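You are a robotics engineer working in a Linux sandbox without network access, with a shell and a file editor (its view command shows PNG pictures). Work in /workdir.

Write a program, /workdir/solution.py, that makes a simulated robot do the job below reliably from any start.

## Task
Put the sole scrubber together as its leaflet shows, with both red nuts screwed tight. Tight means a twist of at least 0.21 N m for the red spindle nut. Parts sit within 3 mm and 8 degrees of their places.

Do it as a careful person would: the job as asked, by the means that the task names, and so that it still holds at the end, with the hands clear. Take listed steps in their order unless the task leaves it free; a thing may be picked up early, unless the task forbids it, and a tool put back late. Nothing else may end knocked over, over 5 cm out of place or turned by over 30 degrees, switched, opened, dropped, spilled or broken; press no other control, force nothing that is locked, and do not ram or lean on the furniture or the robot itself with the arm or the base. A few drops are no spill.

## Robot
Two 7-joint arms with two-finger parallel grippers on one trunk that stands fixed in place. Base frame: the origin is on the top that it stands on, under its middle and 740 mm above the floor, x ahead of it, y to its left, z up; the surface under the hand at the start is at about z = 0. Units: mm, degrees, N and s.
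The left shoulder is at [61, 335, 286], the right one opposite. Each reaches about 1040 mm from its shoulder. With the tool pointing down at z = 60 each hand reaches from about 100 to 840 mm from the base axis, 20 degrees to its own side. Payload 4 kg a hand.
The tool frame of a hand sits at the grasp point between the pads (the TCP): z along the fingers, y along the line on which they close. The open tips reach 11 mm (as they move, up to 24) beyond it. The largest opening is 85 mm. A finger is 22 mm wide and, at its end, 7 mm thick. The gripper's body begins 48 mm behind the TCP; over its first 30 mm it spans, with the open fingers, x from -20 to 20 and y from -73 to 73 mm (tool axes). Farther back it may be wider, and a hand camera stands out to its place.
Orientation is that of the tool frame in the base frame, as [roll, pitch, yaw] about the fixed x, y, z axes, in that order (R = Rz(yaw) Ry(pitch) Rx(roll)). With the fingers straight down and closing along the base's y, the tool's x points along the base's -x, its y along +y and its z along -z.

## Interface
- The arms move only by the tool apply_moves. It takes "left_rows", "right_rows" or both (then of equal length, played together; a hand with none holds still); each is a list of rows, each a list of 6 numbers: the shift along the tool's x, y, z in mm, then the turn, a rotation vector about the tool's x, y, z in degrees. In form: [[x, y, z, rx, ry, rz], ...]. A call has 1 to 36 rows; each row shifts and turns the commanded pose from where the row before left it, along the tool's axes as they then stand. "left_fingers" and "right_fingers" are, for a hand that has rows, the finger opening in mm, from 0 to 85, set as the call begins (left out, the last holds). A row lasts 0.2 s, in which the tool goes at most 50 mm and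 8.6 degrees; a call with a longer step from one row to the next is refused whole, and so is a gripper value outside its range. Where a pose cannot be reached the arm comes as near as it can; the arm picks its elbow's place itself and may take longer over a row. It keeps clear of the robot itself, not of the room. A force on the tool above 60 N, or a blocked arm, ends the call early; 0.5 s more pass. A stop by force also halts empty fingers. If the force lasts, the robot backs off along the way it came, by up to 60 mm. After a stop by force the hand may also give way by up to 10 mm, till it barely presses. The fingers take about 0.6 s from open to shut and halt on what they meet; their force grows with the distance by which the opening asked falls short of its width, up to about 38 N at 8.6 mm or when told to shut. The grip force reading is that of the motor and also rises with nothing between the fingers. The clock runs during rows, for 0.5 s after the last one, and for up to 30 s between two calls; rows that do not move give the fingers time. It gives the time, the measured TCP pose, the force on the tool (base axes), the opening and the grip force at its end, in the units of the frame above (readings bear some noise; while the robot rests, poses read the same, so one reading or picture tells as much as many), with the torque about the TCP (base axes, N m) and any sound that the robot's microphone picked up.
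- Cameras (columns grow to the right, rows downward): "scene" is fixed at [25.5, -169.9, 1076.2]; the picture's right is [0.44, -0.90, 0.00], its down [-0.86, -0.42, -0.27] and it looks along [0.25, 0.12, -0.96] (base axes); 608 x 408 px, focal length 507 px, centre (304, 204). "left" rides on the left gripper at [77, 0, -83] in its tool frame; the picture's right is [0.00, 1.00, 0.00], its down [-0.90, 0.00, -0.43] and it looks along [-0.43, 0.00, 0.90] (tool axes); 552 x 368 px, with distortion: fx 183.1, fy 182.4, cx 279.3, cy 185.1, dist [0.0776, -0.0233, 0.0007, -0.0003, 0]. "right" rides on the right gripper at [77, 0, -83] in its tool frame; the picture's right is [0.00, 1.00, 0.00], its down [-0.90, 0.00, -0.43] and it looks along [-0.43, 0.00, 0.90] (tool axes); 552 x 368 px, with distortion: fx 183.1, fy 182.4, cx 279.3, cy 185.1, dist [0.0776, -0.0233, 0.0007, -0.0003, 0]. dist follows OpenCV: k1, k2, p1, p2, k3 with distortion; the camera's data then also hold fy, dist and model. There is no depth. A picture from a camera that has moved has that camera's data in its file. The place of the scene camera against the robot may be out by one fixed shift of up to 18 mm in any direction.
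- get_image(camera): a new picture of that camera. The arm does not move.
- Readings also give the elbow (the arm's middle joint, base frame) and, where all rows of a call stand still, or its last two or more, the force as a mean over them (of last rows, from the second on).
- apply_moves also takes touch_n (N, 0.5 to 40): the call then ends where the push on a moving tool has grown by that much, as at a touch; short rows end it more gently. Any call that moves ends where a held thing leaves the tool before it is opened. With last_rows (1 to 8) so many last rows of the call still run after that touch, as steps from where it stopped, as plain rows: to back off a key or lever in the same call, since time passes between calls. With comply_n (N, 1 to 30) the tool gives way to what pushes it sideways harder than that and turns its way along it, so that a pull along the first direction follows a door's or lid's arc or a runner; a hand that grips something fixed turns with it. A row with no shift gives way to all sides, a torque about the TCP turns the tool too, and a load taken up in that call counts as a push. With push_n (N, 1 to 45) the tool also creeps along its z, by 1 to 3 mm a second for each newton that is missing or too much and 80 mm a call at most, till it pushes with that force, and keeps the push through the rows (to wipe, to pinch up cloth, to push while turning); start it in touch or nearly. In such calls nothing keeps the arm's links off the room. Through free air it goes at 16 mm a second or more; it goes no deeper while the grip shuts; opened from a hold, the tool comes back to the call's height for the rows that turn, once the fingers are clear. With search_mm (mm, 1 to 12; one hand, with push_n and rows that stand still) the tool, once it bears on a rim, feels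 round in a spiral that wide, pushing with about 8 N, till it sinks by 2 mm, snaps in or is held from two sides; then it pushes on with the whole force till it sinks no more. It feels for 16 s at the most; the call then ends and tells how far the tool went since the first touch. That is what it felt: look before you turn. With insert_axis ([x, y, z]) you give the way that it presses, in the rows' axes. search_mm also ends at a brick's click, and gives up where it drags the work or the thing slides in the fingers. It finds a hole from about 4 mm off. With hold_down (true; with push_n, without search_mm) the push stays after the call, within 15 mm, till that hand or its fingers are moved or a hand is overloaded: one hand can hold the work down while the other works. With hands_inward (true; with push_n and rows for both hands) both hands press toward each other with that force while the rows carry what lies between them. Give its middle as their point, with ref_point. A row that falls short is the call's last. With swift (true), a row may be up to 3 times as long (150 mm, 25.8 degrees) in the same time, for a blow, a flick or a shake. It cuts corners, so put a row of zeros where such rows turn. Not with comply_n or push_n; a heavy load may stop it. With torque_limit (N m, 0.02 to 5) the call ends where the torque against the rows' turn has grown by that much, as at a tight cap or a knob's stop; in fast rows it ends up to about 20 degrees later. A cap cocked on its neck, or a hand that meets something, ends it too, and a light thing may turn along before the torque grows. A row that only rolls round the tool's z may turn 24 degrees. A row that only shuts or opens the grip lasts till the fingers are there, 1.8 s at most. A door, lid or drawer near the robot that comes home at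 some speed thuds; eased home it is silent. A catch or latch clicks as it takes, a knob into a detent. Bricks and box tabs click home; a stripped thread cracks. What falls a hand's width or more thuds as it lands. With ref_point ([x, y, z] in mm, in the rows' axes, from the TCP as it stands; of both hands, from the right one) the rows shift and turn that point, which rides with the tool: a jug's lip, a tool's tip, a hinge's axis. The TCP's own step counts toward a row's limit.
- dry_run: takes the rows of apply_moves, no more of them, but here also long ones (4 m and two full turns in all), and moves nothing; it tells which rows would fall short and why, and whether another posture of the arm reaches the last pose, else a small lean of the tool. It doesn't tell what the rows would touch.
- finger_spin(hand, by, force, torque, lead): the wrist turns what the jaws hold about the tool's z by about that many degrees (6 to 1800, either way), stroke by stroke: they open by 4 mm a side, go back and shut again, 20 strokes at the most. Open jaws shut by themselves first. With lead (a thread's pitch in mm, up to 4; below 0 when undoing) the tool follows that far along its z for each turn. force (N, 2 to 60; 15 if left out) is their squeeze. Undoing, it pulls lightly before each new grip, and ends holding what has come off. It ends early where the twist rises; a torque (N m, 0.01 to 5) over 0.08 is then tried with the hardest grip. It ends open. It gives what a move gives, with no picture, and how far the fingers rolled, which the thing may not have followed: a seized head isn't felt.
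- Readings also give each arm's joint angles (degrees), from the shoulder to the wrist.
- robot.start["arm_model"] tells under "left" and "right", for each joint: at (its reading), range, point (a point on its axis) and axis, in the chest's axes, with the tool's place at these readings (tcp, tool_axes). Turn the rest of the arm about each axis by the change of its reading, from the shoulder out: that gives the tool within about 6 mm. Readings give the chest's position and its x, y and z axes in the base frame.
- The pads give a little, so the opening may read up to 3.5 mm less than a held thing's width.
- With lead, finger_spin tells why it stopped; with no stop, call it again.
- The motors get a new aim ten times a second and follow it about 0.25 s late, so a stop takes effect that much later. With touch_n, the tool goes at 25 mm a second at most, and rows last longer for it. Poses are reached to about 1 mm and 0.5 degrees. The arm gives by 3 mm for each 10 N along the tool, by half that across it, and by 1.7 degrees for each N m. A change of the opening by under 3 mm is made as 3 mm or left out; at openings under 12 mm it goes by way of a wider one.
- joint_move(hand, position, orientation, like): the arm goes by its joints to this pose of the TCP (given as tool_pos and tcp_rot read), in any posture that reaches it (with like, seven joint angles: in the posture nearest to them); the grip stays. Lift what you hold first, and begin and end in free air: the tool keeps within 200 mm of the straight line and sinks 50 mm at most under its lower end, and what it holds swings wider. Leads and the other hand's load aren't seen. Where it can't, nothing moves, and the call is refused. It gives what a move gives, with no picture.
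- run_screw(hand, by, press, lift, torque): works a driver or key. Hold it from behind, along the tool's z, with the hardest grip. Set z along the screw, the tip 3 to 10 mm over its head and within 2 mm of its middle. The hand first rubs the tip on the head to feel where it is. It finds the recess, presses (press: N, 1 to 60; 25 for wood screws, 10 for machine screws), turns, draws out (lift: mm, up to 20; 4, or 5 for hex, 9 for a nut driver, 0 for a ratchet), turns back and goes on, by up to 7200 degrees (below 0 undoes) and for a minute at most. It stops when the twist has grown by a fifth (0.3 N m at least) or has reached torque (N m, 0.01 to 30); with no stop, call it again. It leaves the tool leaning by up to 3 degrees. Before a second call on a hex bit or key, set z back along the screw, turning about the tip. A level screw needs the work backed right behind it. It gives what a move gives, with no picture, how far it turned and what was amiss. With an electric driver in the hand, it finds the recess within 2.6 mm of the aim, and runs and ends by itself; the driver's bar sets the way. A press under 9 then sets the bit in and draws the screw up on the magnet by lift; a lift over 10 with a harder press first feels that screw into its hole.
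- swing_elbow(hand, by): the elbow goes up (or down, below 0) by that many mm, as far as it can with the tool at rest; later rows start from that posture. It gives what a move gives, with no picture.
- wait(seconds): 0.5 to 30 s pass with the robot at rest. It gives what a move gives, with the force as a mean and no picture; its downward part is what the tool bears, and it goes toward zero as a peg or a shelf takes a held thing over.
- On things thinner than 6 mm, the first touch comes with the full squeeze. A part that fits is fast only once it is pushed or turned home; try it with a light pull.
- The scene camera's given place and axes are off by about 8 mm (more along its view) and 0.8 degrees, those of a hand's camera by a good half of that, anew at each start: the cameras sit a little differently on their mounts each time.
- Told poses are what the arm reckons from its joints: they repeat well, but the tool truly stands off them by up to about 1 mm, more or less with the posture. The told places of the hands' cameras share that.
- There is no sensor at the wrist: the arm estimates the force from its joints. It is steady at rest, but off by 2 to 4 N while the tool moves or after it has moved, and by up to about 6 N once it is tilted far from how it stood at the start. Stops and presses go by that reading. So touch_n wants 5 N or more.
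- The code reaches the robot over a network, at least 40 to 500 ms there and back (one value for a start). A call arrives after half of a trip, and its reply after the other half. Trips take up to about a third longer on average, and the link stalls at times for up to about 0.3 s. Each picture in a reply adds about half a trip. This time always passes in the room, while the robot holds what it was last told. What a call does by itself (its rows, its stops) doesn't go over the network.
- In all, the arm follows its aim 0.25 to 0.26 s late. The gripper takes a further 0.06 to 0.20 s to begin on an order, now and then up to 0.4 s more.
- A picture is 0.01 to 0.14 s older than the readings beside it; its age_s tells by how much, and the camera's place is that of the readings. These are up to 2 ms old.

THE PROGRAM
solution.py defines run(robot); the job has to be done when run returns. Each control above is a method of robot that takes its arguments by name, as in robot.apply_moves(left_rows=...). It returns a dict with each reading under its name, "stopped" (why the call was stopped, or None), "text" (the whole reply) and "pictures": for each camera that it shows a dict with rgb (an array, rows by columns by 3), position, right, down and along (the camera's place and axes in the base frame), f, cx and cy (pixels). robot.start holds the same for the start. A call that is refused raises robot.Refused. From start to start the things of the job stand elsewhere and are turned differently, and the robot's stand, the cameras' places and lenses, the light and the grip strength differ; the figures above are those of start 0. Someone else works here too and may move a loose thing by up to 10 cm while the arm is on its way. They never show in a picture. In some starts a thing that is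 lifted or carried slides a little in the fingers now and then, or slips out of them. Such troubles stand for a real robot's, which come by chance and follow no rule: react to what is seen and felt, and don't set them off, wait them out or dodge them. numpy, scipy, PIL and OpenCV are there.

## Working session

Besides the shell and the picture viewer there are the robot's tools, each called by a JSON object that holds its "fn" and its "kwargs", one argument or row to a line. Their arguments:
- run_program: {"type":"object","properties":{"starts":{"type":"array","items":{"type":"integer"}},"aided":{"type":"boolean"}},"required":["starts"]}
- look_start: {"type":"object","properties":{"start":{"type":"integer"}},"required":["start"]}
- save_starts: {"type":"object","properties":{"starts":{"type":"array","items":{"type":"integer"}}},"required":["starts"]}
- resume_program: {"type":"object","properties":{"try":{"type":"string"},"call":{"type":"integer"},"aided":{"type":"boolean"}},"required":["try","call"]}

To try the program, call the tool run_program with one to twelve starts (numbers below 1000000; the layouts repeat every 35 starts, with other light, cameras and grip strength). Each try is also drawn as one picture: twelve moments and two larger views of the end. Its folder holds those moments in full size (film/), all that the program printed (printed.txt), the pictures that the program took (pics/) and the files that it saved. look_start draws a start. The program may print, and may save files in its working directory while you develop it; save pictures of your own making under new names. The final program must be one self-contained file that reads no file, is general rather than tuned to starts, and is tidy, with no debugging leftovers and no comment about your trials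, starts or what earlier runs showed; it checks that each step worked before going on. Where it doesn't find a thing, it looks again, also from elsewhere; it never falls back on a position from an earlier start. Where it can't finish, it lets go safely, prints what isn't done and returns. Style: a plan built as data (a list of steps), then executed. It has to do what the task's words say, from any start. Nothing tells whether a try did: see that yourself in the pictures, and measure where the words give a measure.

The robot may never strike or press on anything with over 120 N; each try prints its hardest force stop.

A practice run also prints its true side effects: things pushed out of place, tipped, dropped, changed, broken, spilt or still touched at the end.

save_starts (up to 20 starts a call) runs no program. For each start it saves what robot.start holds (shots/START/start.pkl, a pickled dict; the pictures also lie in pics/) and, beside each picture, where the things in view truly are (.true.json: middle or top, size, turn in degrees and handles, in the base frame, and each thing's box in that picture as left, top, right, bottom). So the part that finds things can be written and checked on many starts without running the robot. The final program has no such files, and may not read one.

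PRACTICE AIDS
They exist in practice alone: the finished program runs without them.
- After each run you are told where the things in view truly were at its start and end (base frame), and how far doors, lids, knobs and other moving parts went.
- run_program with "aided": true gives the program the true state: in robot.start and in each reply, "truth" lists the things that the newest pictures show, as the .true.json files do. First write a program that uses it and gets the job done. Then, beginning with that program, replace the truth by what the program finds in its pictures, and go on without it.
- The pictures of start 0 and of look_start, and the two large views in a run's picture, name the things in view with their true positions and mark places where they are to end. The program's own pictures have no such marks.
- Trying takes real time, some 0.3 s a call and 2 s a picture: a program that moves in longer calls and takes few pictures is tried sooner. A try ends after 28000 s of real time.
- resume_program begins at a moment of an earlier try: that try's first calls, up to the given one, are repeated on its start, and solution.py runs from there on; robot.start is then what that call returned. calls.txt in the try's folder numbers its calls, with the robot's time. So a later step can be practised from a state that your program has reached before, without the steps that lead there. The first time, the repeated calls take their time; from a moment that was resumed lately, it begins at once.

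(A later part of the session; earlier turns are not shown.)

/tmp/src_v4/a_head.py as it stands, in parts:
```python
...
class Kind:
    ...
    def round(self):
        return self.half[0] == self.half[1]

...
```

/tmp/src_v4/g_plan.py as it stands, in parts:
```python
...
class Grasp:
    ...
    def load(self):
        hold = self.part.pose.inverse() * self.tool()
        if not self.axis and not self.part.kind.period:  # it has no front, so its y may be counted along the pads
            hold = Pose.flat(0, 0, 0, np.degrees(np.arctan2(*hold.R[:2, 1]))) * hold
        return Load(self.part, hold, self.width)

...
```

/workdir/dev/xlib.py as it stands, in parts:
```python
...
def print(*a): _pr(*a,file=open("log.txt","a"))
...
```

{"fn": "run_program", "kwargs": {
  "starts": [420,421,423,424,426,431,432,433,434,435,436,437]
}}

```text
start 420: the program ran to its end; ended at 1595 s after 831 calls; force stops 0; side effects: none; picture: runs/051_start420/film.png
truly, at the start (base frame, mm): black brush ring middle [160.0, -18.0, 9.0], turned 155.0 degrees; blue brush ring middle [486.0, 230.0, 9.0], turned -63.0 degrees; white brush ring middle [392.0, 217.0, 9.0], turned -172.0 degrees; flange middle [310.0, 187.0, 5.0], turned 133.0 degrees; flange middle [213.0, 321.0, 5.0], turned 146.0 degrees; splash guard middle [421.0, 327.0, 31.0], turned 48.0 degrees; black brush ring middle [375.0, -239.0, 9.0], turned 120.0 degrees; blue brush ring middle [399.0, -371.0, 9.0], turned -150.0 degrees; white brush ring middle [293.0, -33.0, 9.0], turned 20.0 degrees; flange middle [265.0, -346.0, 5.0], turned 140.0 degrees; flange middle [277.0, -210.0, 5.0], turned -52.0 degrees; splash guard middle [525.0, -307.0, 31.0], turned 119.0 degrees; flat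 sole brush middle [175.0, 174.0, 16.0], turned 141.0 degrees; red spindle nut middle [292.0, 264.0, 7.0], turned 159.0 degrees; red spindle nut middle [263.0, -132.0, 7.0], turned 14.0 degrees; scrubber leaflet middle [630.0, -35.0, 133.0], turned -90.0 degrees
truly, at the end (base frame, mm): black brush ring middle [428.0, 60.0, 74.0], turned -91.0 degrees; blue brush ring middle [428.0, -100.0, 92.0], turned -90.0 degrees; white brush ring middle [428.0, 60.0, 110.0], turned 180.0 degrees; splash guard middle [427.0, -155.0, 81.0], turned -90.0 degrees; black brush ring middle [428.0, -100.0, 74.0], turned -1.0 degrees; blue brush ring middle [428.0, 60.0, 92.0], turned -90.0 degrees; white brush ring middle [428.0, -100.0, 110.0], turned -1.0 degrees; flange middle [428.0, 60.0, 123.0], turned 179.0 degrees; flange middle [428.0, -100.0, 123.0], turned 0.0 degrees; splash guard middle [429.0, 114.0, 81.0], turned -90.0 degrees; flat sole brush middle [427.0, -20.0, 66.0], turned 90.0 degrees; red spindle nut middle [428.0, -100.0, 135.0], turned 86.0 degrees; red spindle nut middle [428.0, 60.0, 135.0], turned -75.0 degrees
The sole scrubber is put together and both nuts are tight.

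start 421: the program ran to its end; ended at 1412 s after 741 calls; force stops 0; side effects: none; picture: runs/051_start421/film.png
truly, at the start (base frame, mm): black brush ring middle [411.0, 341.0, 9.0], turned -156.0 degrees; blue brush ring middle [520.0, 284.0, 9.0], turned -128.0 degrees; white brush ring middle [274.0, 167.0, 9.0], turned 42.0 degrees; flange middle [273.0, -83.0, 5.0], turned -71.0 degrees; flange middle [176.0, 213.0, 5.0], turned 143.0 degrees; splash guard middle [394.0, 219.0, 31.0], turned -46.0 degrees; black brush ring middle [597.0, -358.0, 9.0], turned -10.0 degrees; blue brush ring middle [357.0, -282.0, 9.0], turned -172.0 degrees; white brush ring middle [402.0, -403.0, 9.0], turned 93.0 degrees; flange middle [174.0, -130.0, 5.0], turned -111.0 degrees; flange middle [215.0, -14.0, 5.0], turned 107.0 degrees; splash guard middle [204.0, -239.0, 31.0], turned -101.0 degrees; flat sole brush middle [455.0, -278.0, 16.0], turned 152.0 degrees; red spindle nut middle [322.0, 247.0, 7.0], turned 178.0 degrees; red spindle nut middle [312.0, -358.0, 7.0], turned 71.0 degrees; scrubber leaflet middle [627.0, -25.0, 133.0], turned -89.0 degrees
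truly, at the end (base frame, mm): black brush ring middle [428.0, 60.0, 74.0], turned -179.0 degrees; blue brush ring middle [428.0, -101.0, 92.0], turned 180.0 degrees; white brush ring middle [428.0, -100.0, 110.0], turned 0.0 degrees; splash guard middle [428.0, -155.0, 81.0], turned -90.0 degrees; black brush ring middle [428.0, -100.0, 74.0], turned 89.0 degrees; blue brush ring middle [428.0, 60.0, 92.0], turned -180.0 degrees; white brush ring middle [428.0, 60.0, 110.0], turned -179.0 degrees; flange middle [428.0, -100.0, 123.0], turned -90.0 degrees; flange middle [428.0, 60.0, 123.0], turned 179.0 degrees; splash guard middle [427.0, 114.0, 81.0], turned -90.0 degrees; flat sole brush middle [427.0, -20.0, 66.0], turned 90.0 degrees; red spindle nut middle [428.0, -100.0, 135.0], turned 107.0 degrees; red spindle nut middle [428.0, 60.0, 135.0], turned 87.0 degrees
The sole scrubber is put together and both nuts are tight.

start 423: the program ran to its end; ended at 1654 s after 747 calls; force stops 0; side effects: none; picture: runs/051_start423/film.png
truly, at the start (base frame, mm): black brush ring middle [193.0, 122.0, 9.0], turned -175.0 degrees; blue brush ring middle [472.0, 205.0, 9.0], turned -176.0 degrees; white brush ring middle [475.0, 307.0, 9.0], turned 134.0 degrees; flange middle [272.0, -4.0, 5.0], turned -62.0 degrees; flange middle [383.0, 267.0, 5.0], turned -169.0 degrees; splash guard middle [271.0, 289.0, 31.0], turned 160.0 degrees; black brush ring middle [193.0, -369.0, 9.0], turned -159.0 degrees; blue brush ring middle [420.0, -365.0, 9.0], turned 15.0 degrees; white brush ring middle [244.0, -118.0, 9.0], turned 113.0 degrees; flange middle [174.0, -282.0, 5.0], turned 68.0 degrees; flange middle [485.0, -230.0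, 5.0], turned 86.0 degrees; splash guard middle [269.0, -224.0, 31.0], turned 80.0 degrees; flat sole brush middle [177.0, 12.0, 16.0], turned 25.0 degrees; red spindle nut middle [310.0, 143.0, 7.0], turned 49.0 degrees; red spindle nut middle [395.0, -291.0, 7.0], turned -98.0 degrees; scrubber leaflet middle [623.0, -36.0, 133.0], turned -90.0 degrees
truly, at the end (base frame, mm): black brush ring middle [428.0, -100.0, 74.0], turned -180.0 degrees; blue brush ring middle [428.0, -100.0, 92.0], turned 180.0 degrees; white brush ring middle [428.0, -100.0, 110.0], turned 90.0 degrees; flange middle [428.0, -100.0, 123.0], turned -90.0 degrees; splash guard middle [428.0, 115.0, 81.0], turned 90.0 degrees; black brush ring middle [428.0, 60.0, 74.0], turned -2.0 degrees; blue brush ring middle [428.0, 60.0, 92.0], turned 90.0 degrees; white brush ring middle [428.0, 60.0, 110.0], turned -178.0 degrees; flange middle [428.0, 60.0, 123.0], turned 1.0 degrees; splash guard middle [428.0, -155.0, 81.0], turned 90.0 degrees; flat sole brush middle [427.0, -20.0, 66.0], turned -90.0 degrees; red spindle nut middle [428.0, -100.0, 135.0], turned 2.0 degrees; red spindle nut middle [428.0, 60.0, 135.0], turned -112.0 degrees
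The sole scrubber is put together and both nuts are tight.

start 424: the program ran to its end; ended at 6738 s after 2190 calls; force stops 0; side effects: spindle nut on the floor; picture: runs/051_start424/film.png
truly, at the start (base frame, mm): black brush ring middle [135.0, 185.0, 9.0], turned 12.0 degrees; blue brush ring middle [456.0, 372.0, 9.0], turned 5.0 degrees; white brush ring middle [244.0, 78.0, 9.0], turned 165.0 degrees; flange middle [308.0, 277.0, 5.0], turned -149.0 degrees; flange middle [507.0, 249.0, 5.0], turned -102.0 degrees; splash guard middle [113.0, 14.0, 31.0], turned -82.0 degrees; black brush ring middle [538.0, -295.0, 9.0], turned 47.0 degrees; blue brush ring middle [295.0, -215.0, 9.0], turned 122.0 degrees; white brush ring middle [479.0, -401.0, 9.0], turned -27.0 degrees; flange middle [305.0, -358.0, 5.0], turned -25.0 degrees; flange middle [171.0, -213.0, 5.0], turned 42.0 degrees; splash guard middle [299.0, -107.0, 31.0], turned 106.0 degrees; flat sole brush middle [209.0, -91.0, 16.0], turned 2.0 degrees; red spindle nut middle [164.0, 60.0, 7.0], turned -179.0 degrees; red spindle nut middle [181.0, -326.0, 7.0], turned -130.0 degrees; scrubber leaflet middle [631.0, -2.0, 133.0], turned -90.0 degrees
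truly, at the end (base frame, mm): black brush ring middle [428.0, 60.0, 74.0], turned 1.0 degrees; blue brush ring middle [428.0, 60.0, 92.0], turned 0.0 degrees; white brush ring middle [428.0, -100.0, 110.0], turned 90.0 degrees; flange middle [428.0, -100.0, 123.0], turned 180.0 degrees; splash guard middle [428.0, 115.0, 81.0], turned -90.0 degrees; black brush ring middle [428.0, -100.0, 74.0], turned 90.0 degrees; blue brush ring middle [428.0, -100.0, 92.0], turned 180.0 degrees; white brush ring middle [428.0, 60.0, 110.0], turned 1.0 degrees; flange middle [428.0, 60.0, 124.0], turned 0.0 degrees; splash guard middle [427.0, -155.0, 81.0], turned 90.0 degrees; flat sole brush middle [427.0, -20.0, 66.0], turned 90.0 degrees; red spindle nut middle [428.0, -100.0, 135.0], turned 146.0 degrees
Setback while trying to mount: the nut has slipped out of the fingers.
Setback while trying to mount: no nut was found.
Setback while trying to mount: no nut was found.
Setback while trying to mount: no nut was found.
Setback while trying to mount: no nut was found.
Setback while trying to mount: no nut was found.
Setback while trying to mount: no nut was found.
Setback while trying to mount: no nut was found.
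Setback while trying to mount: no nut was found.
Setback while trying to mount: no nut was found.
Setback while trying to mount: no nut was found.
Setback while trying to mount: no nut was found.
Setback while trying to mount: no nut was found.
Stopped, as no nut was found. Not done: [('mount', 'nut', 1), ('tighten', 'nut', 1)]

start 426: the program ran to its end; ended at 1660 s after 814 calls; force stops 0; side effects: none; picture: runs/051_start426/film.png
truly, at the start (base frame, mm): black brush ring middle [142.0, 200.0, 9.0], turned 9.0 degrees; blue brush ring middle [451.0, 253.0, 9.0], turned 77.0 degrees; white brush ring middle [551.0, 278.0, 9.0], turned 104.0 degrees; flange middle [194.0, 89.0, 5.0], turned -67.0 degrees; flange middle [245.0, 160.0, 5.0], turned -104.0 degrees; splash guard middle [334.0, 235.0, 31.0], turned 149.0 degrees; black brush ring middle [257.0, -247.0, 9.0], turned -36.0 degrees; blue brush ring middle [383.0, -416.0, 9.0], turned -48.0 degrees; white brush ring middle [537.0, -329.0, 9.0], turned -17.0 degrees; flange middle [287.0, -44.0, 5.0], turned 81.0 degrees; flange middle [357.0, -309.0, 5.0], turned 57.0 degrees; splash guard middle [158.0, -187.0, 31.0], turned -136.0 degrees; flat sole brush middle [189.0, -12.0, 16.0], turned -19.0 degrees; red spindle nut middle [280.0, 45.0, 7.0], turned 165.0 degrees; red spindle nut middle [449.0, -220.0, 7.0], turned 104.0 degrees; worn stud middle [412.0, 420.0, 133.0], turned -90.0 degrees
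truly, at the end (base frame, mm): black brush ring middle [428.0, -100.0, 74.0], turned 0.0 degrees; blue brush ring middle [428.0, -100.0, 92.0], turned 1.0 degrees; white brush ring middle [428.0, 60.0, 110.0], turned -91.0 degrees; splash guard middle [428.0, 115.0, 81.0], turned 90.0 degrees; black brush ring middle [428.0, 60.0, 74.0], turned 0.0 degrees; blue brush ring middle [428.0, 60.0, 92.0], turned 179.0 degrees; white brush ring middle [428.0, -100.0, 110.0], turned 0.0 degrees; flange middle [428.0, -100.0, 123.0], turned 89.0 degrees; flange middle [428.0, 60.0, 123.0], turned 90.0 degrees; splash guard middle [427.0, -155.0, 81.0], turned -90.0 degrees; flat sole brush middle [427.0, -20.0, 66.0], turned -90.0 degrees; red spindle nut middle [428.0, -100.0, 135.0], turned 96.0 degrees; red spindle nut middle [428.0, 60.0, 135.0], turned 156.0 degrees
Setback while trying to mount: the white ring was not seen where it lay.
Setback while trying to mount: the fingers met something on their way to the white ring.
The sole scrubber is put together and both nuts are tight.

start 431: the program ran to its end; ended at 1415 s after 736 calls; force stops 0; side effects: none; picture: runs/051_start431/film.png
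truly, at the start (base frame, mm): black brush ring middle [180.0, 190.0, 9.0], turned -99.0 degrees; blue brush ring middle [572.0, 261.0, 9.0], turned 61.0 degrees; white brush ring middle [300.0, 280.0, 9.0], turned 105.0 degrees; flange middle [219.0, 49.0, 5.0], turned -36.0 degrees; flange middle [291.0, 128.0, 5.0], turned 20.0 degrees; splash guard middle [377.0, 205.0, 31.0], turned 23.0 degrees; black brush ring middle [151.0, -65.0, 9.0], turned -177.0 degrees; blue brush ring middle [439.0, -405.0, 9.0], turned -8.0 degrees; white brush ring middle [217.0, -248.0, 9.0], turned 106.0 degrees; flange middle [476.0, -221.0, 5.0], turned 171.0 degrees; flange middle [410.0, -292.0, 5.0], turned -166.0 degrees; splash guard middle [315.0, -256.0, 31.0], turned -28.0 degrees; flat sole brush middle [297.0, -31.0, 16.0], turned -92.0 degrees; red spindle nut middle [441.0, 364.0, 7.0], turned -65.0 degrees; red spindle nut middle [291.0, -118.0, 7.0], turned 64.0 degrees; worn stud middle [412.0, 420.0, 133.0], turned -90.0 degrees
truly, at the end (base frame, mm): black brush ring middle [428.0, -100.0, 74.0], turned -180.0 degrees; blue brush ring middle [428.0, -100.0, 92.0], turned 90.0 degrees; white brush ring middle [428.0, -100.0, 110.0], turned 91.0 degrees; flange middle [428.0, -100.0, 123.0], turned 0.0 degrees; splash guard middle [428.0, -155.0, 81.0], turned -90.0 degrees; black brush ring middle [428.0, 60.0, 74.0], turned -180.0 degrees; blue brush ring middle [428.0, 60.0, 92.0], turned 89.0 degrees; white brush ring middle [428.0, 60.0, 110.0], turned 180.0 degrees; flange middle [428.0, 60.0, 123.0], turned -90.0 degrees; splash guard middle [427.0, 116.0, 81.0], turned -90.0 degrees; flat sole brush middle [428.0, -20.0, 66.0], turned -90.0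 degrees; red spindle nut middle [428.0, 60.0, 135.0], turned -104.0 degrees; red spindle nut middle [428.0, -100.0, 135.0], turned 56.0 degrees
The sole scrubber is put together and both nuts are tight.

start 432: the program ran to its end; ended at 1387 s after 723 calls; force stops 0; side effects: none; picture: runs/051_start432/film.png
truly, at the start (base frame, mm): black brush ring middle [226.0, 199.0, 9.0], turned -111.0 degrees; blue brush ring middle [440.0, 254.0, 9.0], turned 66.0 degrees; white brush ring middle [550.0, 274.0, 9.0], turned -60.0 degrees; flange middle [198.0, 285.0, 5.0], turned -174.0 degrees; flange middle [296.0, 102.0, 5.0], turned -160.0 degrees; splash guard middle [366.0, 263.0, 31.0], turned -9.0 degrees; black brush ring middle [322.0, -376.0, 9.0], turned 72.0 degrees; blue brush ring middle [512.0, -415.0, 9.0], turned -48.0 degrees; white brush ring middle [156.0, -115.0, 9.0], turned 15.0 degrees; flange middle [285.0, -7.0, 5.0], turned -92.0 degrees; flange middle [155.0, -29.0, 5.0], turned 119.0 degrees; splash guard middle [274.0, -263.0, 31.0], turned -163.0 degrees; flat sole brush middle [406.0, -261.0, 16.0], turned -120.0 degrees; red spindle nut middle [391.0, 164.0, 7.0], turned 140.0 degrees; red spindle nut middle [546.0, -295.0, 7.0], turned -133.0 degrees; scrubber leaflet middle [623.0, -25.0, 133.0], turned -91.0 degrees
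truly, at the end (base frame, mm): black brush ring middle [428.0, -100.0, 74.0], turned 179.0 degrees; blue brush ring middle [428.0, 60.0, 92.0], turned -1.0 degrees; white brush ring middle [428.0, 60.0, 110.0], turned -90.0 degrees; flange middle [428.0, 60.0, 123.0], turned 90.0 degrees; splash guard middle [428.0, -155.0, 81.0], turned 90.0 degrees; black brush ring middle [428.0, 60.0, 74.0], turned 90.0 degrees; blue brush ring middle [428.0, -101.0, 92.0], turned -90.0 degrees; white brush ring middle [428.0, -100.0, 110.0], turned 90.0 degrees; flange middle [428.0, -100.0, 123.0], turned -180.0 degrees; splash guard middle [428.0, 115.0, 81.0], turned -90.0 degrees; flat sole brush middle [428.0, -21.0, 66.0], turned -90.0 degrees; red spindle nut middle [428.0, 60.0, 135.0], turned -117.0 degrees; red spindle nut middle [428.0, -100.0, 135.0], turned -74.0 degrees
The sole scrubber is put together and both nuts are tight.

start 433: the program ran to its end; ended at 1627 s after 744 calls; force stops 0; side effects: none; picture: runs/051_start433/film.png
truly, at the start (base frame, mm): black brush ring middle [350.0, 289.0, 9.0], turned 81.0 degrees; blue brush ring middle [565.0, 309.0, 9.0], turned 158.0 degrees; white brush ring middle [400.0, 395.0, 9.0], turned 102.0 degrees; flange middle [293.0, 363.0, 5.0], turned -27.0 degrees; flange middle [273.0, 266.0, 5.0], turned 90.0 degrees; splash guard middle [449.0, 259.0, 31.0], turned 6.0 degrees; black brush ring middle [452.0, -183.0, 9.0], turned -108.0 degrees; blue brush ring middle [461.0, -336.0, 9.0], turned 68.0 degrees; white brush ring middle [278.0, -236.0, 9.0], turned -40.0 degrees; flange middle [372.0, -205.0, 5.0], turned -166.0 degrees; flange middle [218.0, -123.0, 5.0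], turned 168.0 degrees; splash guard middle [235.0, -6.0, 31.0], turned 116.0 degrees; flat sole brush middle [258.0, 145.0, 16.0], turned 68.0 degrees; red spindle nut middle [159.0, 331.0, 7.0], turned 143.0 degrees; red spindle nut middle [195.0, -217.0, 7.0], turned -123.0 degrees; worn stud middle [412.0, 470.0, 133.0], turned -90.0 degrees
truly, at the end (base frame, mm): black brush ring middle [428.0, 110.0, 74.0], turned 90.0 degrees; blue brush ring middle [428.0, 110.0, 92.0], turned -180.0 degrees; white brush ring middle [428.0, 110.0, 110.0], turned -89.0 degrees; flange middle [428.0, 109.0, 123.0], turned -90.0 degrees; splash guard middle [427.0, 164.0, 81.0], turned 90.0 degrees; black brush ring middle [428.0, -50.0, 74.0], turned -92.0 degrees; blue brush ring middle [428.0, -50.0, 92.0], turned 90.0 degrees; white brush ring middle [428.0, -50.0, 110.0], turned 0.0 degrees; flange middle [428.0, -50.0, 123.0], turned 179.0 degrees; splash guard middle [427.0, -106.0, 81.0], turned 90.0 degrees; flat sole brush middle [428.0, 30.0, 66.0], turned 90.0 degrees; red spindle nut middle [428.0, 110.0, 135.0], turned -49.0 degrees; red spindle nut middle [428.0, -50.0, 135.0], turned -137.0 degrees
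Setback while trying to mount: the nut is not in its seat.
The sole scrubber is put together and both nuts are tight.

start 434: the program ran to its end; ended at 1421 s after 752 calls; force stops 0; side effects: none; picture: runs/051_start434/film.png
truly, at the start (base frame, mm): black brush ring middle [274.0, -55.0, 9.0], turned 91.0 degrees; blue brush ring middle [466.0, 212.0, 9.0], turned -60.0 degrees; white brush ring middle [410.0, 298.0, 9.0], turned 170.0 degrees; flange middle [162.0, 170.0, 5.0], turned -154.0 degrees; flange middle [186.0, 265.0, 5.0], turned 133.0 degrees; splash guard middle [348.0, 174.0, 31.0], turned -153.0 degrees; black brush ring middle [391.0, -401.0, 9.0], turned -125.0 degrees; blue brush ring middle [442.0, -302.0, 9.0], turned -1.0 degrees; white brush ring middle [290.0, -141.0, 9.0], turned -83.0 degrees; flange middle [169.0, -23.0, 5.0], turned -111.0 degrees; flange middle [217.0, -374.0, 5.0], turned -4.0 degrees; splash guard middle [323.0, -233.0, 31.0], turned -171.0 degrees; flat sole brush middle [140.0, -149.0, 16.0], turned -153.0 degrees; red spindle nut middle [263.0, 32.0, 7.0], turned -40.0 degrees; red spindle nut middle [191.0, -240.0, 7.0], turned -54.0 degrees; scrubber leaflet middle [634.0, 1.0, 133.0], turned -90.0 degrees
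truly, at the end (base frame, mm): black brush ring middle [428.0, -100.0, 74.0], turned 88.0 degrees; blue brush ring middle [428.0, 60.0, 92.0], turned -90.0 degrees; white brush ring middle [428.0, 60.0, 110.0], turned 179.0 degrees; splash guard middle [427.0, -155.0, 81.0], turned -90.0 degrees; black brush ring middle [428.0, 60.0, 74.0], turned -91.0 degrees; blue brush ring middle [428.0, -100.0, 92.0], turned 0.0 degrees; white brush ring middle [428.0, -101.0, 110.0], turned -90.0 degrees; flange middle [428.0, -100.0, 123.0], turned -90.0 degrees; flange middle [428.0, 60.0, 123.0], turned 0.0 degrees; splash guard middle [428.0, 115.0, 81.0], turned -90.0 degrees; flat sole brush middle [427.0, -21.0, 66.0], turned -90.0 degrees; red spindle nut middle [428.0, 60.0, 135.0], turned -79.0 degrees; red spindle nut middle [428.0, -100.0, 135.0], turned -64.0 degrees
The sole scrubber is put together and both nuts are tight.

start 435: the program ran to its end; ended at 1444 s after 722 calls; force stops 0; side effects: none; picture: runs/051_start435/film.png
truly, at the start (base frame, mm): black brush ring middle [207.0, 237.0, 9.0], turned -81.0 degrees; blue brush ring middle [459.0, 210.0, 9.0], turned -150.0 degrees; white brush ring middle [463.0, 371.0, 9.0], turned -141.0 degrees; flange middle [259.0, 13.0, 5.0], turned -16.0 degrees; flange middle [362.0, 177.0, 5.0], turned 26.0 degrees; splash guard middle [190.0, 111.0, 31.0], turned -46.0 degrees; black brush ring middle [478.0, -205.0, 9.0], turned -105.0 degrees; blue brush ring middle [213.0, -336.0, 9.0], turned 40.0 degrees; white brush ring middle [284.0, -217.0, 9.0], turned 39.0 degrees; flange middle [572.0, -325.0, 5.0], turned -27.0 degrees; flange middle [201.0, -236.0, 5.0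], turned -123.0 degrees; splash guard middle [393.0, -397.0, 31.0], turned 112.0 degrees; flat sole brush middle [216.0, -98.0, 16.0], turned 124.0 degrees; red spindle nut middle [325.0, -1.0, 7.0], turned -67.0 degrees; red spindle nut middle [398.0, -257.0, 7.0], turned 140.0 degrees; scrubber leaflet middle [632.0, -20.0, 133.0], turned -90.0 degrees
truly, at the end (base frame, mm): black brush ring middle [428.0, 60.0, 74.0], turned -91.0 degrees; blue brush ring middle [428.0, -100.0, 92.0], turned 180.0 degrees; white brush ring middle [428.0, 60.0, 110.0], turned -89.0 degrees; flange middle [428.0, 60.0, 123.0], turned 89.0 degrees; splash guard middle [427.0, -155.0, 81.0], turned -90.0 degrees; black brush ring middle [428.0, -100.0, 74.0], turned -178.0 degrees; blue brush ring middle [428.0, 60.0, 92.0], turned 90.0 degrees; white brush ring middle [428.0, -100.0, 110.0], turned 89.0 degrees; flange middle [428.0, -100.0, 123.0], turned -90.0 degrees; splash guard middle [428.0, 115.0, 81.0], turned 90.0 degrees; flat sole brush middle [428.0, -21.0, 66.0], turned -90.0 degrees; red spindle nut middle [428.0, -100.0, 135.0], turned -86.0 degrees; red spindle nut middle [428.0, 60.0, 135.0], turned 124.0 degrees
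The sole scrubber is put together and both nuts are tight.

start 436: the program ran to its end; ended at 1572 s after 747 calls; force stops 0; side effects: none; picture: runs/051_start436/film.png
truly, at the start (base frame, mm): black brush ring middle [455.0, 231.0, 9.0], turned -91.0 degrees; blue brush ring middle [280.0, 115.0, 9.0], turned -70.0 degrees; white brush ring middle [426.0, 318.0, 9.0], turned 163.0 degrees; flange middle [125.0, -88.0, 5.0], turned 167.0 degrees; flange middle [159.0, 121.0, 5.0], turned 11.0 degrees; splash guard middle [276.0, 293.0, 31.0], turned -33.0 degrees; black brush ring middle [530.0, -266.0, 9.0], turned -121.0 degrees; blue brush ring middle [470.0, -362.0, 9.0], turned -59.0 degrees; white brush ring middle [222.0, -90.0, 9.0], turned 100.0 degrees; flange middle [259.0, 17.0, 5.0], turned -166.0 degrees; flange middle [389.0, -328.0, 5.0], turned 49.0 degrees; splash guard middle [119.0, -160.0, 31.0], turned -74.0 degrees; flat sole brush middle [353.0, -230.0, 16.0], turned -132.0 degrees; red spindle nut middle [348.0, 287.0, 7.0], turned 128.0 degrees; red spindle nut middle [203.0, -191.0, 7.0], turned -23.0 degrees; scrubber leaflet middle [623.0, 9.0, 133.0], turned -93.0 degrees
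truly, at the end (base frame, mm): black brush ring middle [428.0, 110.0, 74.0], turned -90.0 degrees; blue brush ring middle [428.0, -50.0, 92.0], turned -90.0 degrees; white brush ring middle [428.0, 110.0, 110.0], turned 89.0 degrees; flange middle [428.0, -50.0, 123.0], turned 179.0 degrees; splash guard middle [427.0, -105.0, 81.0], turned -90.0 degrees; black brush ring middle [428.0, -50.0, 74.0], turned 1.0 degrees; blue brush ring middle [428.0, 110.0, 92.0], turned 0.0 degrees; white brush ring middle [428.0, -50.0, 110.0], turned 90.0 degrees; flange middle [428.0, 110.0, 123.0], turned -90.0 degrees; splash guard middle [427.0, 166.0, 81.0], turned 90.0 degrees; flat sole brush middle [428.0, 30.0, 66.0], turned -90.0 degrees; red spindle nut middle [428.0, -50.0, 135.0], turned 64.0 degrees; red spindle nut middle [428.0, 110.0, 135.0], turned -29.0 degrees
The sole scrubber is put together and both nuts are tight.

start 437: the program ran to its end; ended at 1940 s after 904 calls; force stops 0; side effects: none; picture: runs/051_start437/film.png
truly, at the start (base frame, mm): black brush ring middle [282.0, 141.0, 9.0], turned 102.0 degrees; blue brush ring middle [410.0, 156.0, 9.0], turned 101.0 degrees; white brush ring middle [327.0, 276.0, 9.0], turned -17.0 degrees; flange middle [220.0, 245.0, 5.0], turned 146.0 degrees; flange middle [191.0, 82.0, 5.0], turned -139.0 degrees; splash guard middle [579.0, 198.0, 31.0], turned 43.0 degrees; black brush ring middle [540.0, -362.0, 9.0], turned 109.0 degrees; blue brush ring middle [376.0, -377.0, 9.0], turned 49.0 degrees; white brush ring middle [268.0, -302.0, 9.0], turned -140.0 degrees; flange middle [265.0, -455.0, 5.0], turned 131.0 degrees; flange middle [384.0, -277.0, 5.0], turned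 -143.0 degrees; splash guard middle [134.0, -237.0, 31.0], turned 119.0 degrees; flat sole brush middle [224.0, -133.0, 16.0], turned -5.0 degrees; red spindle nut middle [160.0, -45.0, 7.0], turned 99.0 degrees; red spindle nut middle [49.0, -218.0, 7.0], turned -162.0 degrees; scrubber leaflet middle [582.0, -70.0, 133.0], turned -90.0 degrees
truly, at the end (base frame, mm): black brush ring middle [378.0, 10.0, 74.0], turned 90.0 degrees; blue brush ring middle [378.0, -150.0, 92.0], turned 90.0 degrees; white brush ring middle [378.0, 10.0, 110.0], turned 0.0 degrees; splash guard middle [378.0, -206.0, 81.0], turned -90.0 degrees; black brush ring middle [378.0, -150.0, 74.0], turned 179.0 degrees; blue brush ring middle [378.0, 10.0, 92.0], turned 1.0 degrees; white brush ring middle [378.0, -150.0, 110.0], turned -90.0 degrees; flange middle [378.0, 10.0, 123.0], turned -92.0 degrees; flange middle [378.0, -150.0, 123.0], turned 179.0 degrees; splash guard middle [379.0, 65.0, 81.0], turned 90.0 degrees; flat sole brush middle [377.0, -70.0, 66.0], turned 90.0 degrees; red spindle nut middle [378.0, -150.0, 135.0], turned 91.0 degrees; red spindle nut middle [378.0, 10.0, 135.0], turned -137.0 degrees
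Setback while trying to mount: the white ring was not seen where it lay.
Setback while trying to mount: the guard has slipped out of the fingers.
The sole scrubber is put together and both nuts are tight.
```

```bash
cd /workdir; python - <<'E'
import json,glob,os
d='runs/051_start424'
calls=[l.split() for l in open(d+'/calls.txt')]
img=[i for i,c in enumerate(calls) if c[3]=='get_image']
fs=sorted([f for f in glob.glob(d+'/pics/*.json') if 'true' not in f and not os.path.basename(f).startswith('000')],key=lambda f:int(os.path.basename(f).split('_')[0]))
print(len(img),len(fs),fs[:3])
for i,f in list(zip(img,fs))[68:100]:
    j=json.load(open(f)); print(calls[i][0],calls[i][1],os.path.basename(f),[round(x) for x in j['position']],[round(x,2) for x in j['along']])
E
ls runs/051_start424/film
```

```text
551 551 ['runs/051_start424/pics/005_right.json', 'runs/051_start424/pics/007_right.json', 'runs/051_start424/pics/010_right.json']
374 817.4 421_right.json [405, -366, 144] [-0.58, 0.05, -0.81]
377 822.7 424_right.json [396, -366, 96] [-0.58, 0.05, -0.81]
396 857.6 443_right.json [514, 91, 276] [-0.55, -0.19, -0.81]
401 864.4 449_right.json [373, -84, 298] [-0.41, -0.12, -0.9]
404 870.8 452_right.json [372, -84, 198] [-0.41, -0.12, -0.9]
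424 918.4 473_right.json [506, -155, 329] [-0.43, -0.0, -0.9]
429 924.9 478_right.json [212, 29, 285] [-0.57, -0.08, -0.81]
432 931.4 481_right.json [211, 28, 185] [-0.57, -0.08, -0.81]
456 987.9 506_right.json [520, 115, 315] [-0.58, -0.0, -0.81]
461 996.0 511_right.json [184, 135, 262] [-0.11, -0.42, -0.9]
464 1002.5 514_right.json [184, 135, 161] [-0.11, -0.42, -0.9]
467 1008.0 518_right.json [184, 134, 112] [-0.11, -0.42, -0.9]
479 1034.2 530_right.json [382, -99, 284] [0.43, -0.0, -0.9]
482 1050.3 533_right.json [429, -147, 284] [0.0, 0.43, -0.9]
484 1056.3 535_right.json [476, -100, 284] [-0.43, -0.0, -0.9]
486 1062.4 538_right.json [429, -53, 284] [0.0, -0.43, -0.9]
489 1068.2 541_right.json [230, 25, 284] [0.43, -0.0, -0.9]
492 1084.3 544_right.json [277, -22, 284] [-0.0, 0.43, -0.9]
494 1090.0 546_right.json [324, 25, 284] [-0.43, -0.0, -0.9]
496 1096.2 548_right.json [276, 71, 284] [0.0, -0.43, -0.9]
499 1104.7 551_right.json [183, -20, 284] [0.43, -0.0, -0.9]
502 1120.9 555_right.json [231, -67, 283] [0.0, 0.43, -0.9]
504 1126.6 557_right.json [278, -20, 283] [-0.43, -0.0, -0.9]
506 1132.8 559_right.json [230, 27, 283] [0.0, -0.43, -0.9]
514 1149.4 567_left.json [43, 150, 285] [0.43, -0.0, -0.9]
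516 1155.6 569_left.json [90, 103, 285] [-0.0, 0.43, -0.9]
518 1161.0 571_left.json [207, 150, 284] [-0.43, -0.0, -0.9]
520 1166.3 573_left.json [113, 190, 284] [-0.21, -0.37, -0.9]
526 1188.0 580_left.json [453, -21, 284] [0.43, 0.0, -0.9]
528 1193.8 582_left.json [500, -68, 284] [0.0, 0.43, -0.9]
530 1199.8 584_left.json [546, -20, 284] [-0.43, -0.0, -0.9]
532 1205.7 586_left.json [499, 26, 284] [0.0, -0.43, -0.9]
00_0s.png
01_115s.png
02_288s.png
03_695s.png
04_1183s.png
05_1621s.png
06_2470s.png
07_3201s.png
08_3943s.png
09_4854s.png
10_5667s.png
11_6738s.png
```

```bash
cd /workdir; sed -n '461,480p' runs/051_start424/calls.txt | tr '\n' ';'; echo; python - <<'E'
import cv2,numpy as np
d='/workdir/runs/051_start424/pics/'
I=[cv2.imread(d+n) for n in ('518_right.png','530_right.png','541_right.png','551_right.png')]
cv2.imwrite('/workdir/viz/m.png',np.vstack([np.hstack(I[:2]),np.hstack(I[2:])]))
E
```

```text
461 996.0 s get_image;462 1000.5 s apply_moves;463 1002.3 s apply_moves;464 1002.5 s get_image;465 1006.4 s apply_moves;466 1007.7 s apply_moves;467 1008.0 s get_image;468 1009.5 s apply_moves;469 1011.2 s apply_moves;470 1016.5 s apply_moves;471 1017.8 s joint_move;472 1019.0 s joint_move;473 1020.2 s joint_move;474 1021.8 s joint_move;475 1023.1 s apply_moves;476 1024.9 s apply_moves;477 1029.5 s joint_move;478 1034.0 s joint_move;479 1034.2 s get_image;480 1042.2 s joint_move;
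```

View /workdir/viz/m.png

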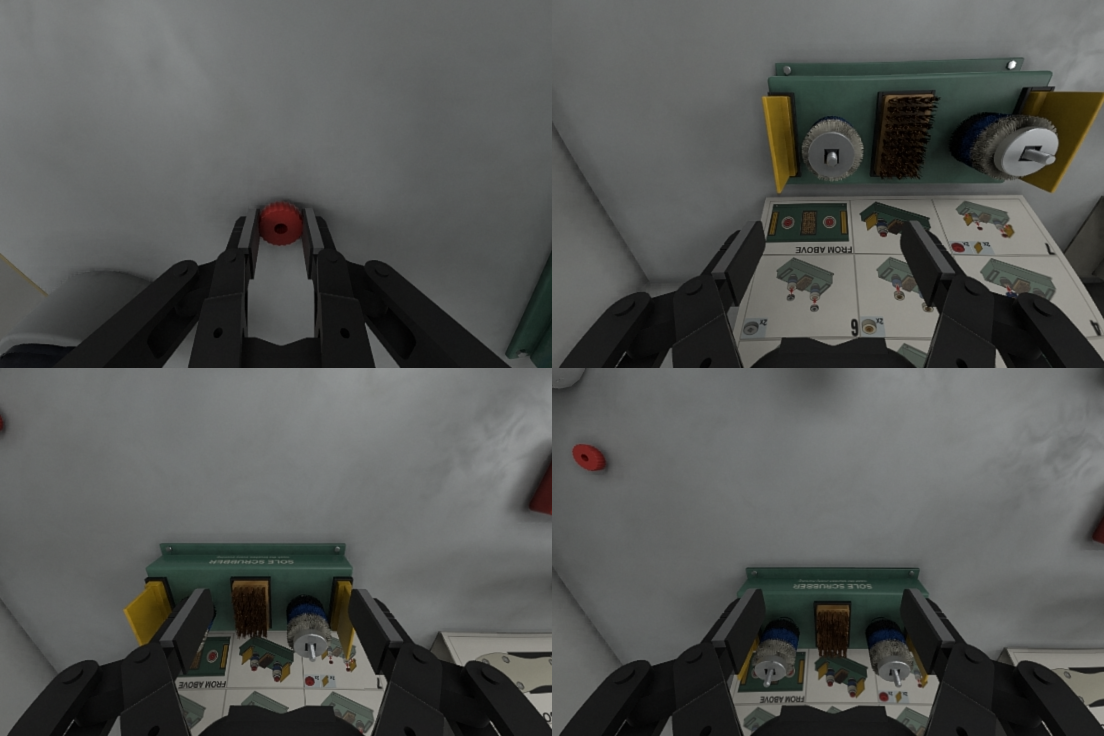

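```bash
cd /workdir; cat > /tmp/lst.py <<'E'
import json,glob,os,sys
d='/workdir/runs/'+sys.argv[1]
calls=[l.split() for l in open(d+'/calls.txt')]
img=[i for i,c in enumerate(calls) if c[3]=='get_image']
fs=sorted([f for f in glob.glob(d+'/pics/*.json') if 'true' not in f and not os.path.basename(f).startswith('000')],key=lambda f:int(os.path.basename(f).split('_')[0]))
print('; '.join(f"{os.path.basename(f)[:5]} {[round(x) for x in json.load(open(f))['position']]}".replace(', ',',') for i,f in list(zip(img,fs))[int(sys.argv[2]):int(sys.argv[3])]))
E
python /tmp/lst.py 051_start433 76 100; echo; python /tmp/lst.py 051_start426 54 84
```

```text
499_l [503,166,330]; 504_l [215,-292,261]; 507_l [215,-292,162]; 510_l [215,-291,113]; 529_l [481,-104,293]; 639_l [481,-105,295]; 648_r [189,312,282]; 651_r [188,312,181]; 654_r [163,329,143]; 682_r [427,109,323]; 687_r [382,110,283]; 691_r [429,63,284]; 693_r [476,109,283]; 695_r [428,156,284]; 803_r [479,168,295]

320_r [436,121,301]; 325_r [614,-330,257]; 328_r [614,-329,157]; 331_r [614,-329,108]; 347_r [502,-78,288]; 357_l [556,200,258]; 360_l [557,201,158]; 365_l [380,59,285]; 367_l [427,13,285]; 369_l [474,60,285]; 372_l [427,106,285]; 375_l [510,301,285]; 378_l [551,230,285]; 380_l [597,278,285]; 382_l [551,324,285]; 386_l [503,327,285]; 389_l [523,89,285]; 392_l [636,259,306]; 395_l [523,430,285]; 401_l [522,300,304]; 404_l [558,335,144]; 413_l [529,305,304]; 417_l [564,341,144]; 420_l [569,333,96]; 437_l [448,-28,276]; 442_l [324,-110,259]; 445_l [324,-111,159]; 448_l [324,-111,110]; 464_l [475,-162,290]; 469_l [379,-355,272]
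```

```bash
cd /workdir; python - <<'E'
import cv2,numpy as np
I=[cv2.imread('/workdir/runs/'+n) for n in ('051_start433/pics/682_right.png','051_start433/pics/693_right.png','051_start426/pics/357_left.png','051_start426/pics/360_left.png','051_start426/pics/404_left.png','051_start426/pics/417_left.png')]
cv2.imwrite('/workdir/viz/m.png',np.vstack([np.hstack(I[:2]),np.hstack(I[2:4]),np.hstack(I[4:])]))
E
```

```text
(no output)
```

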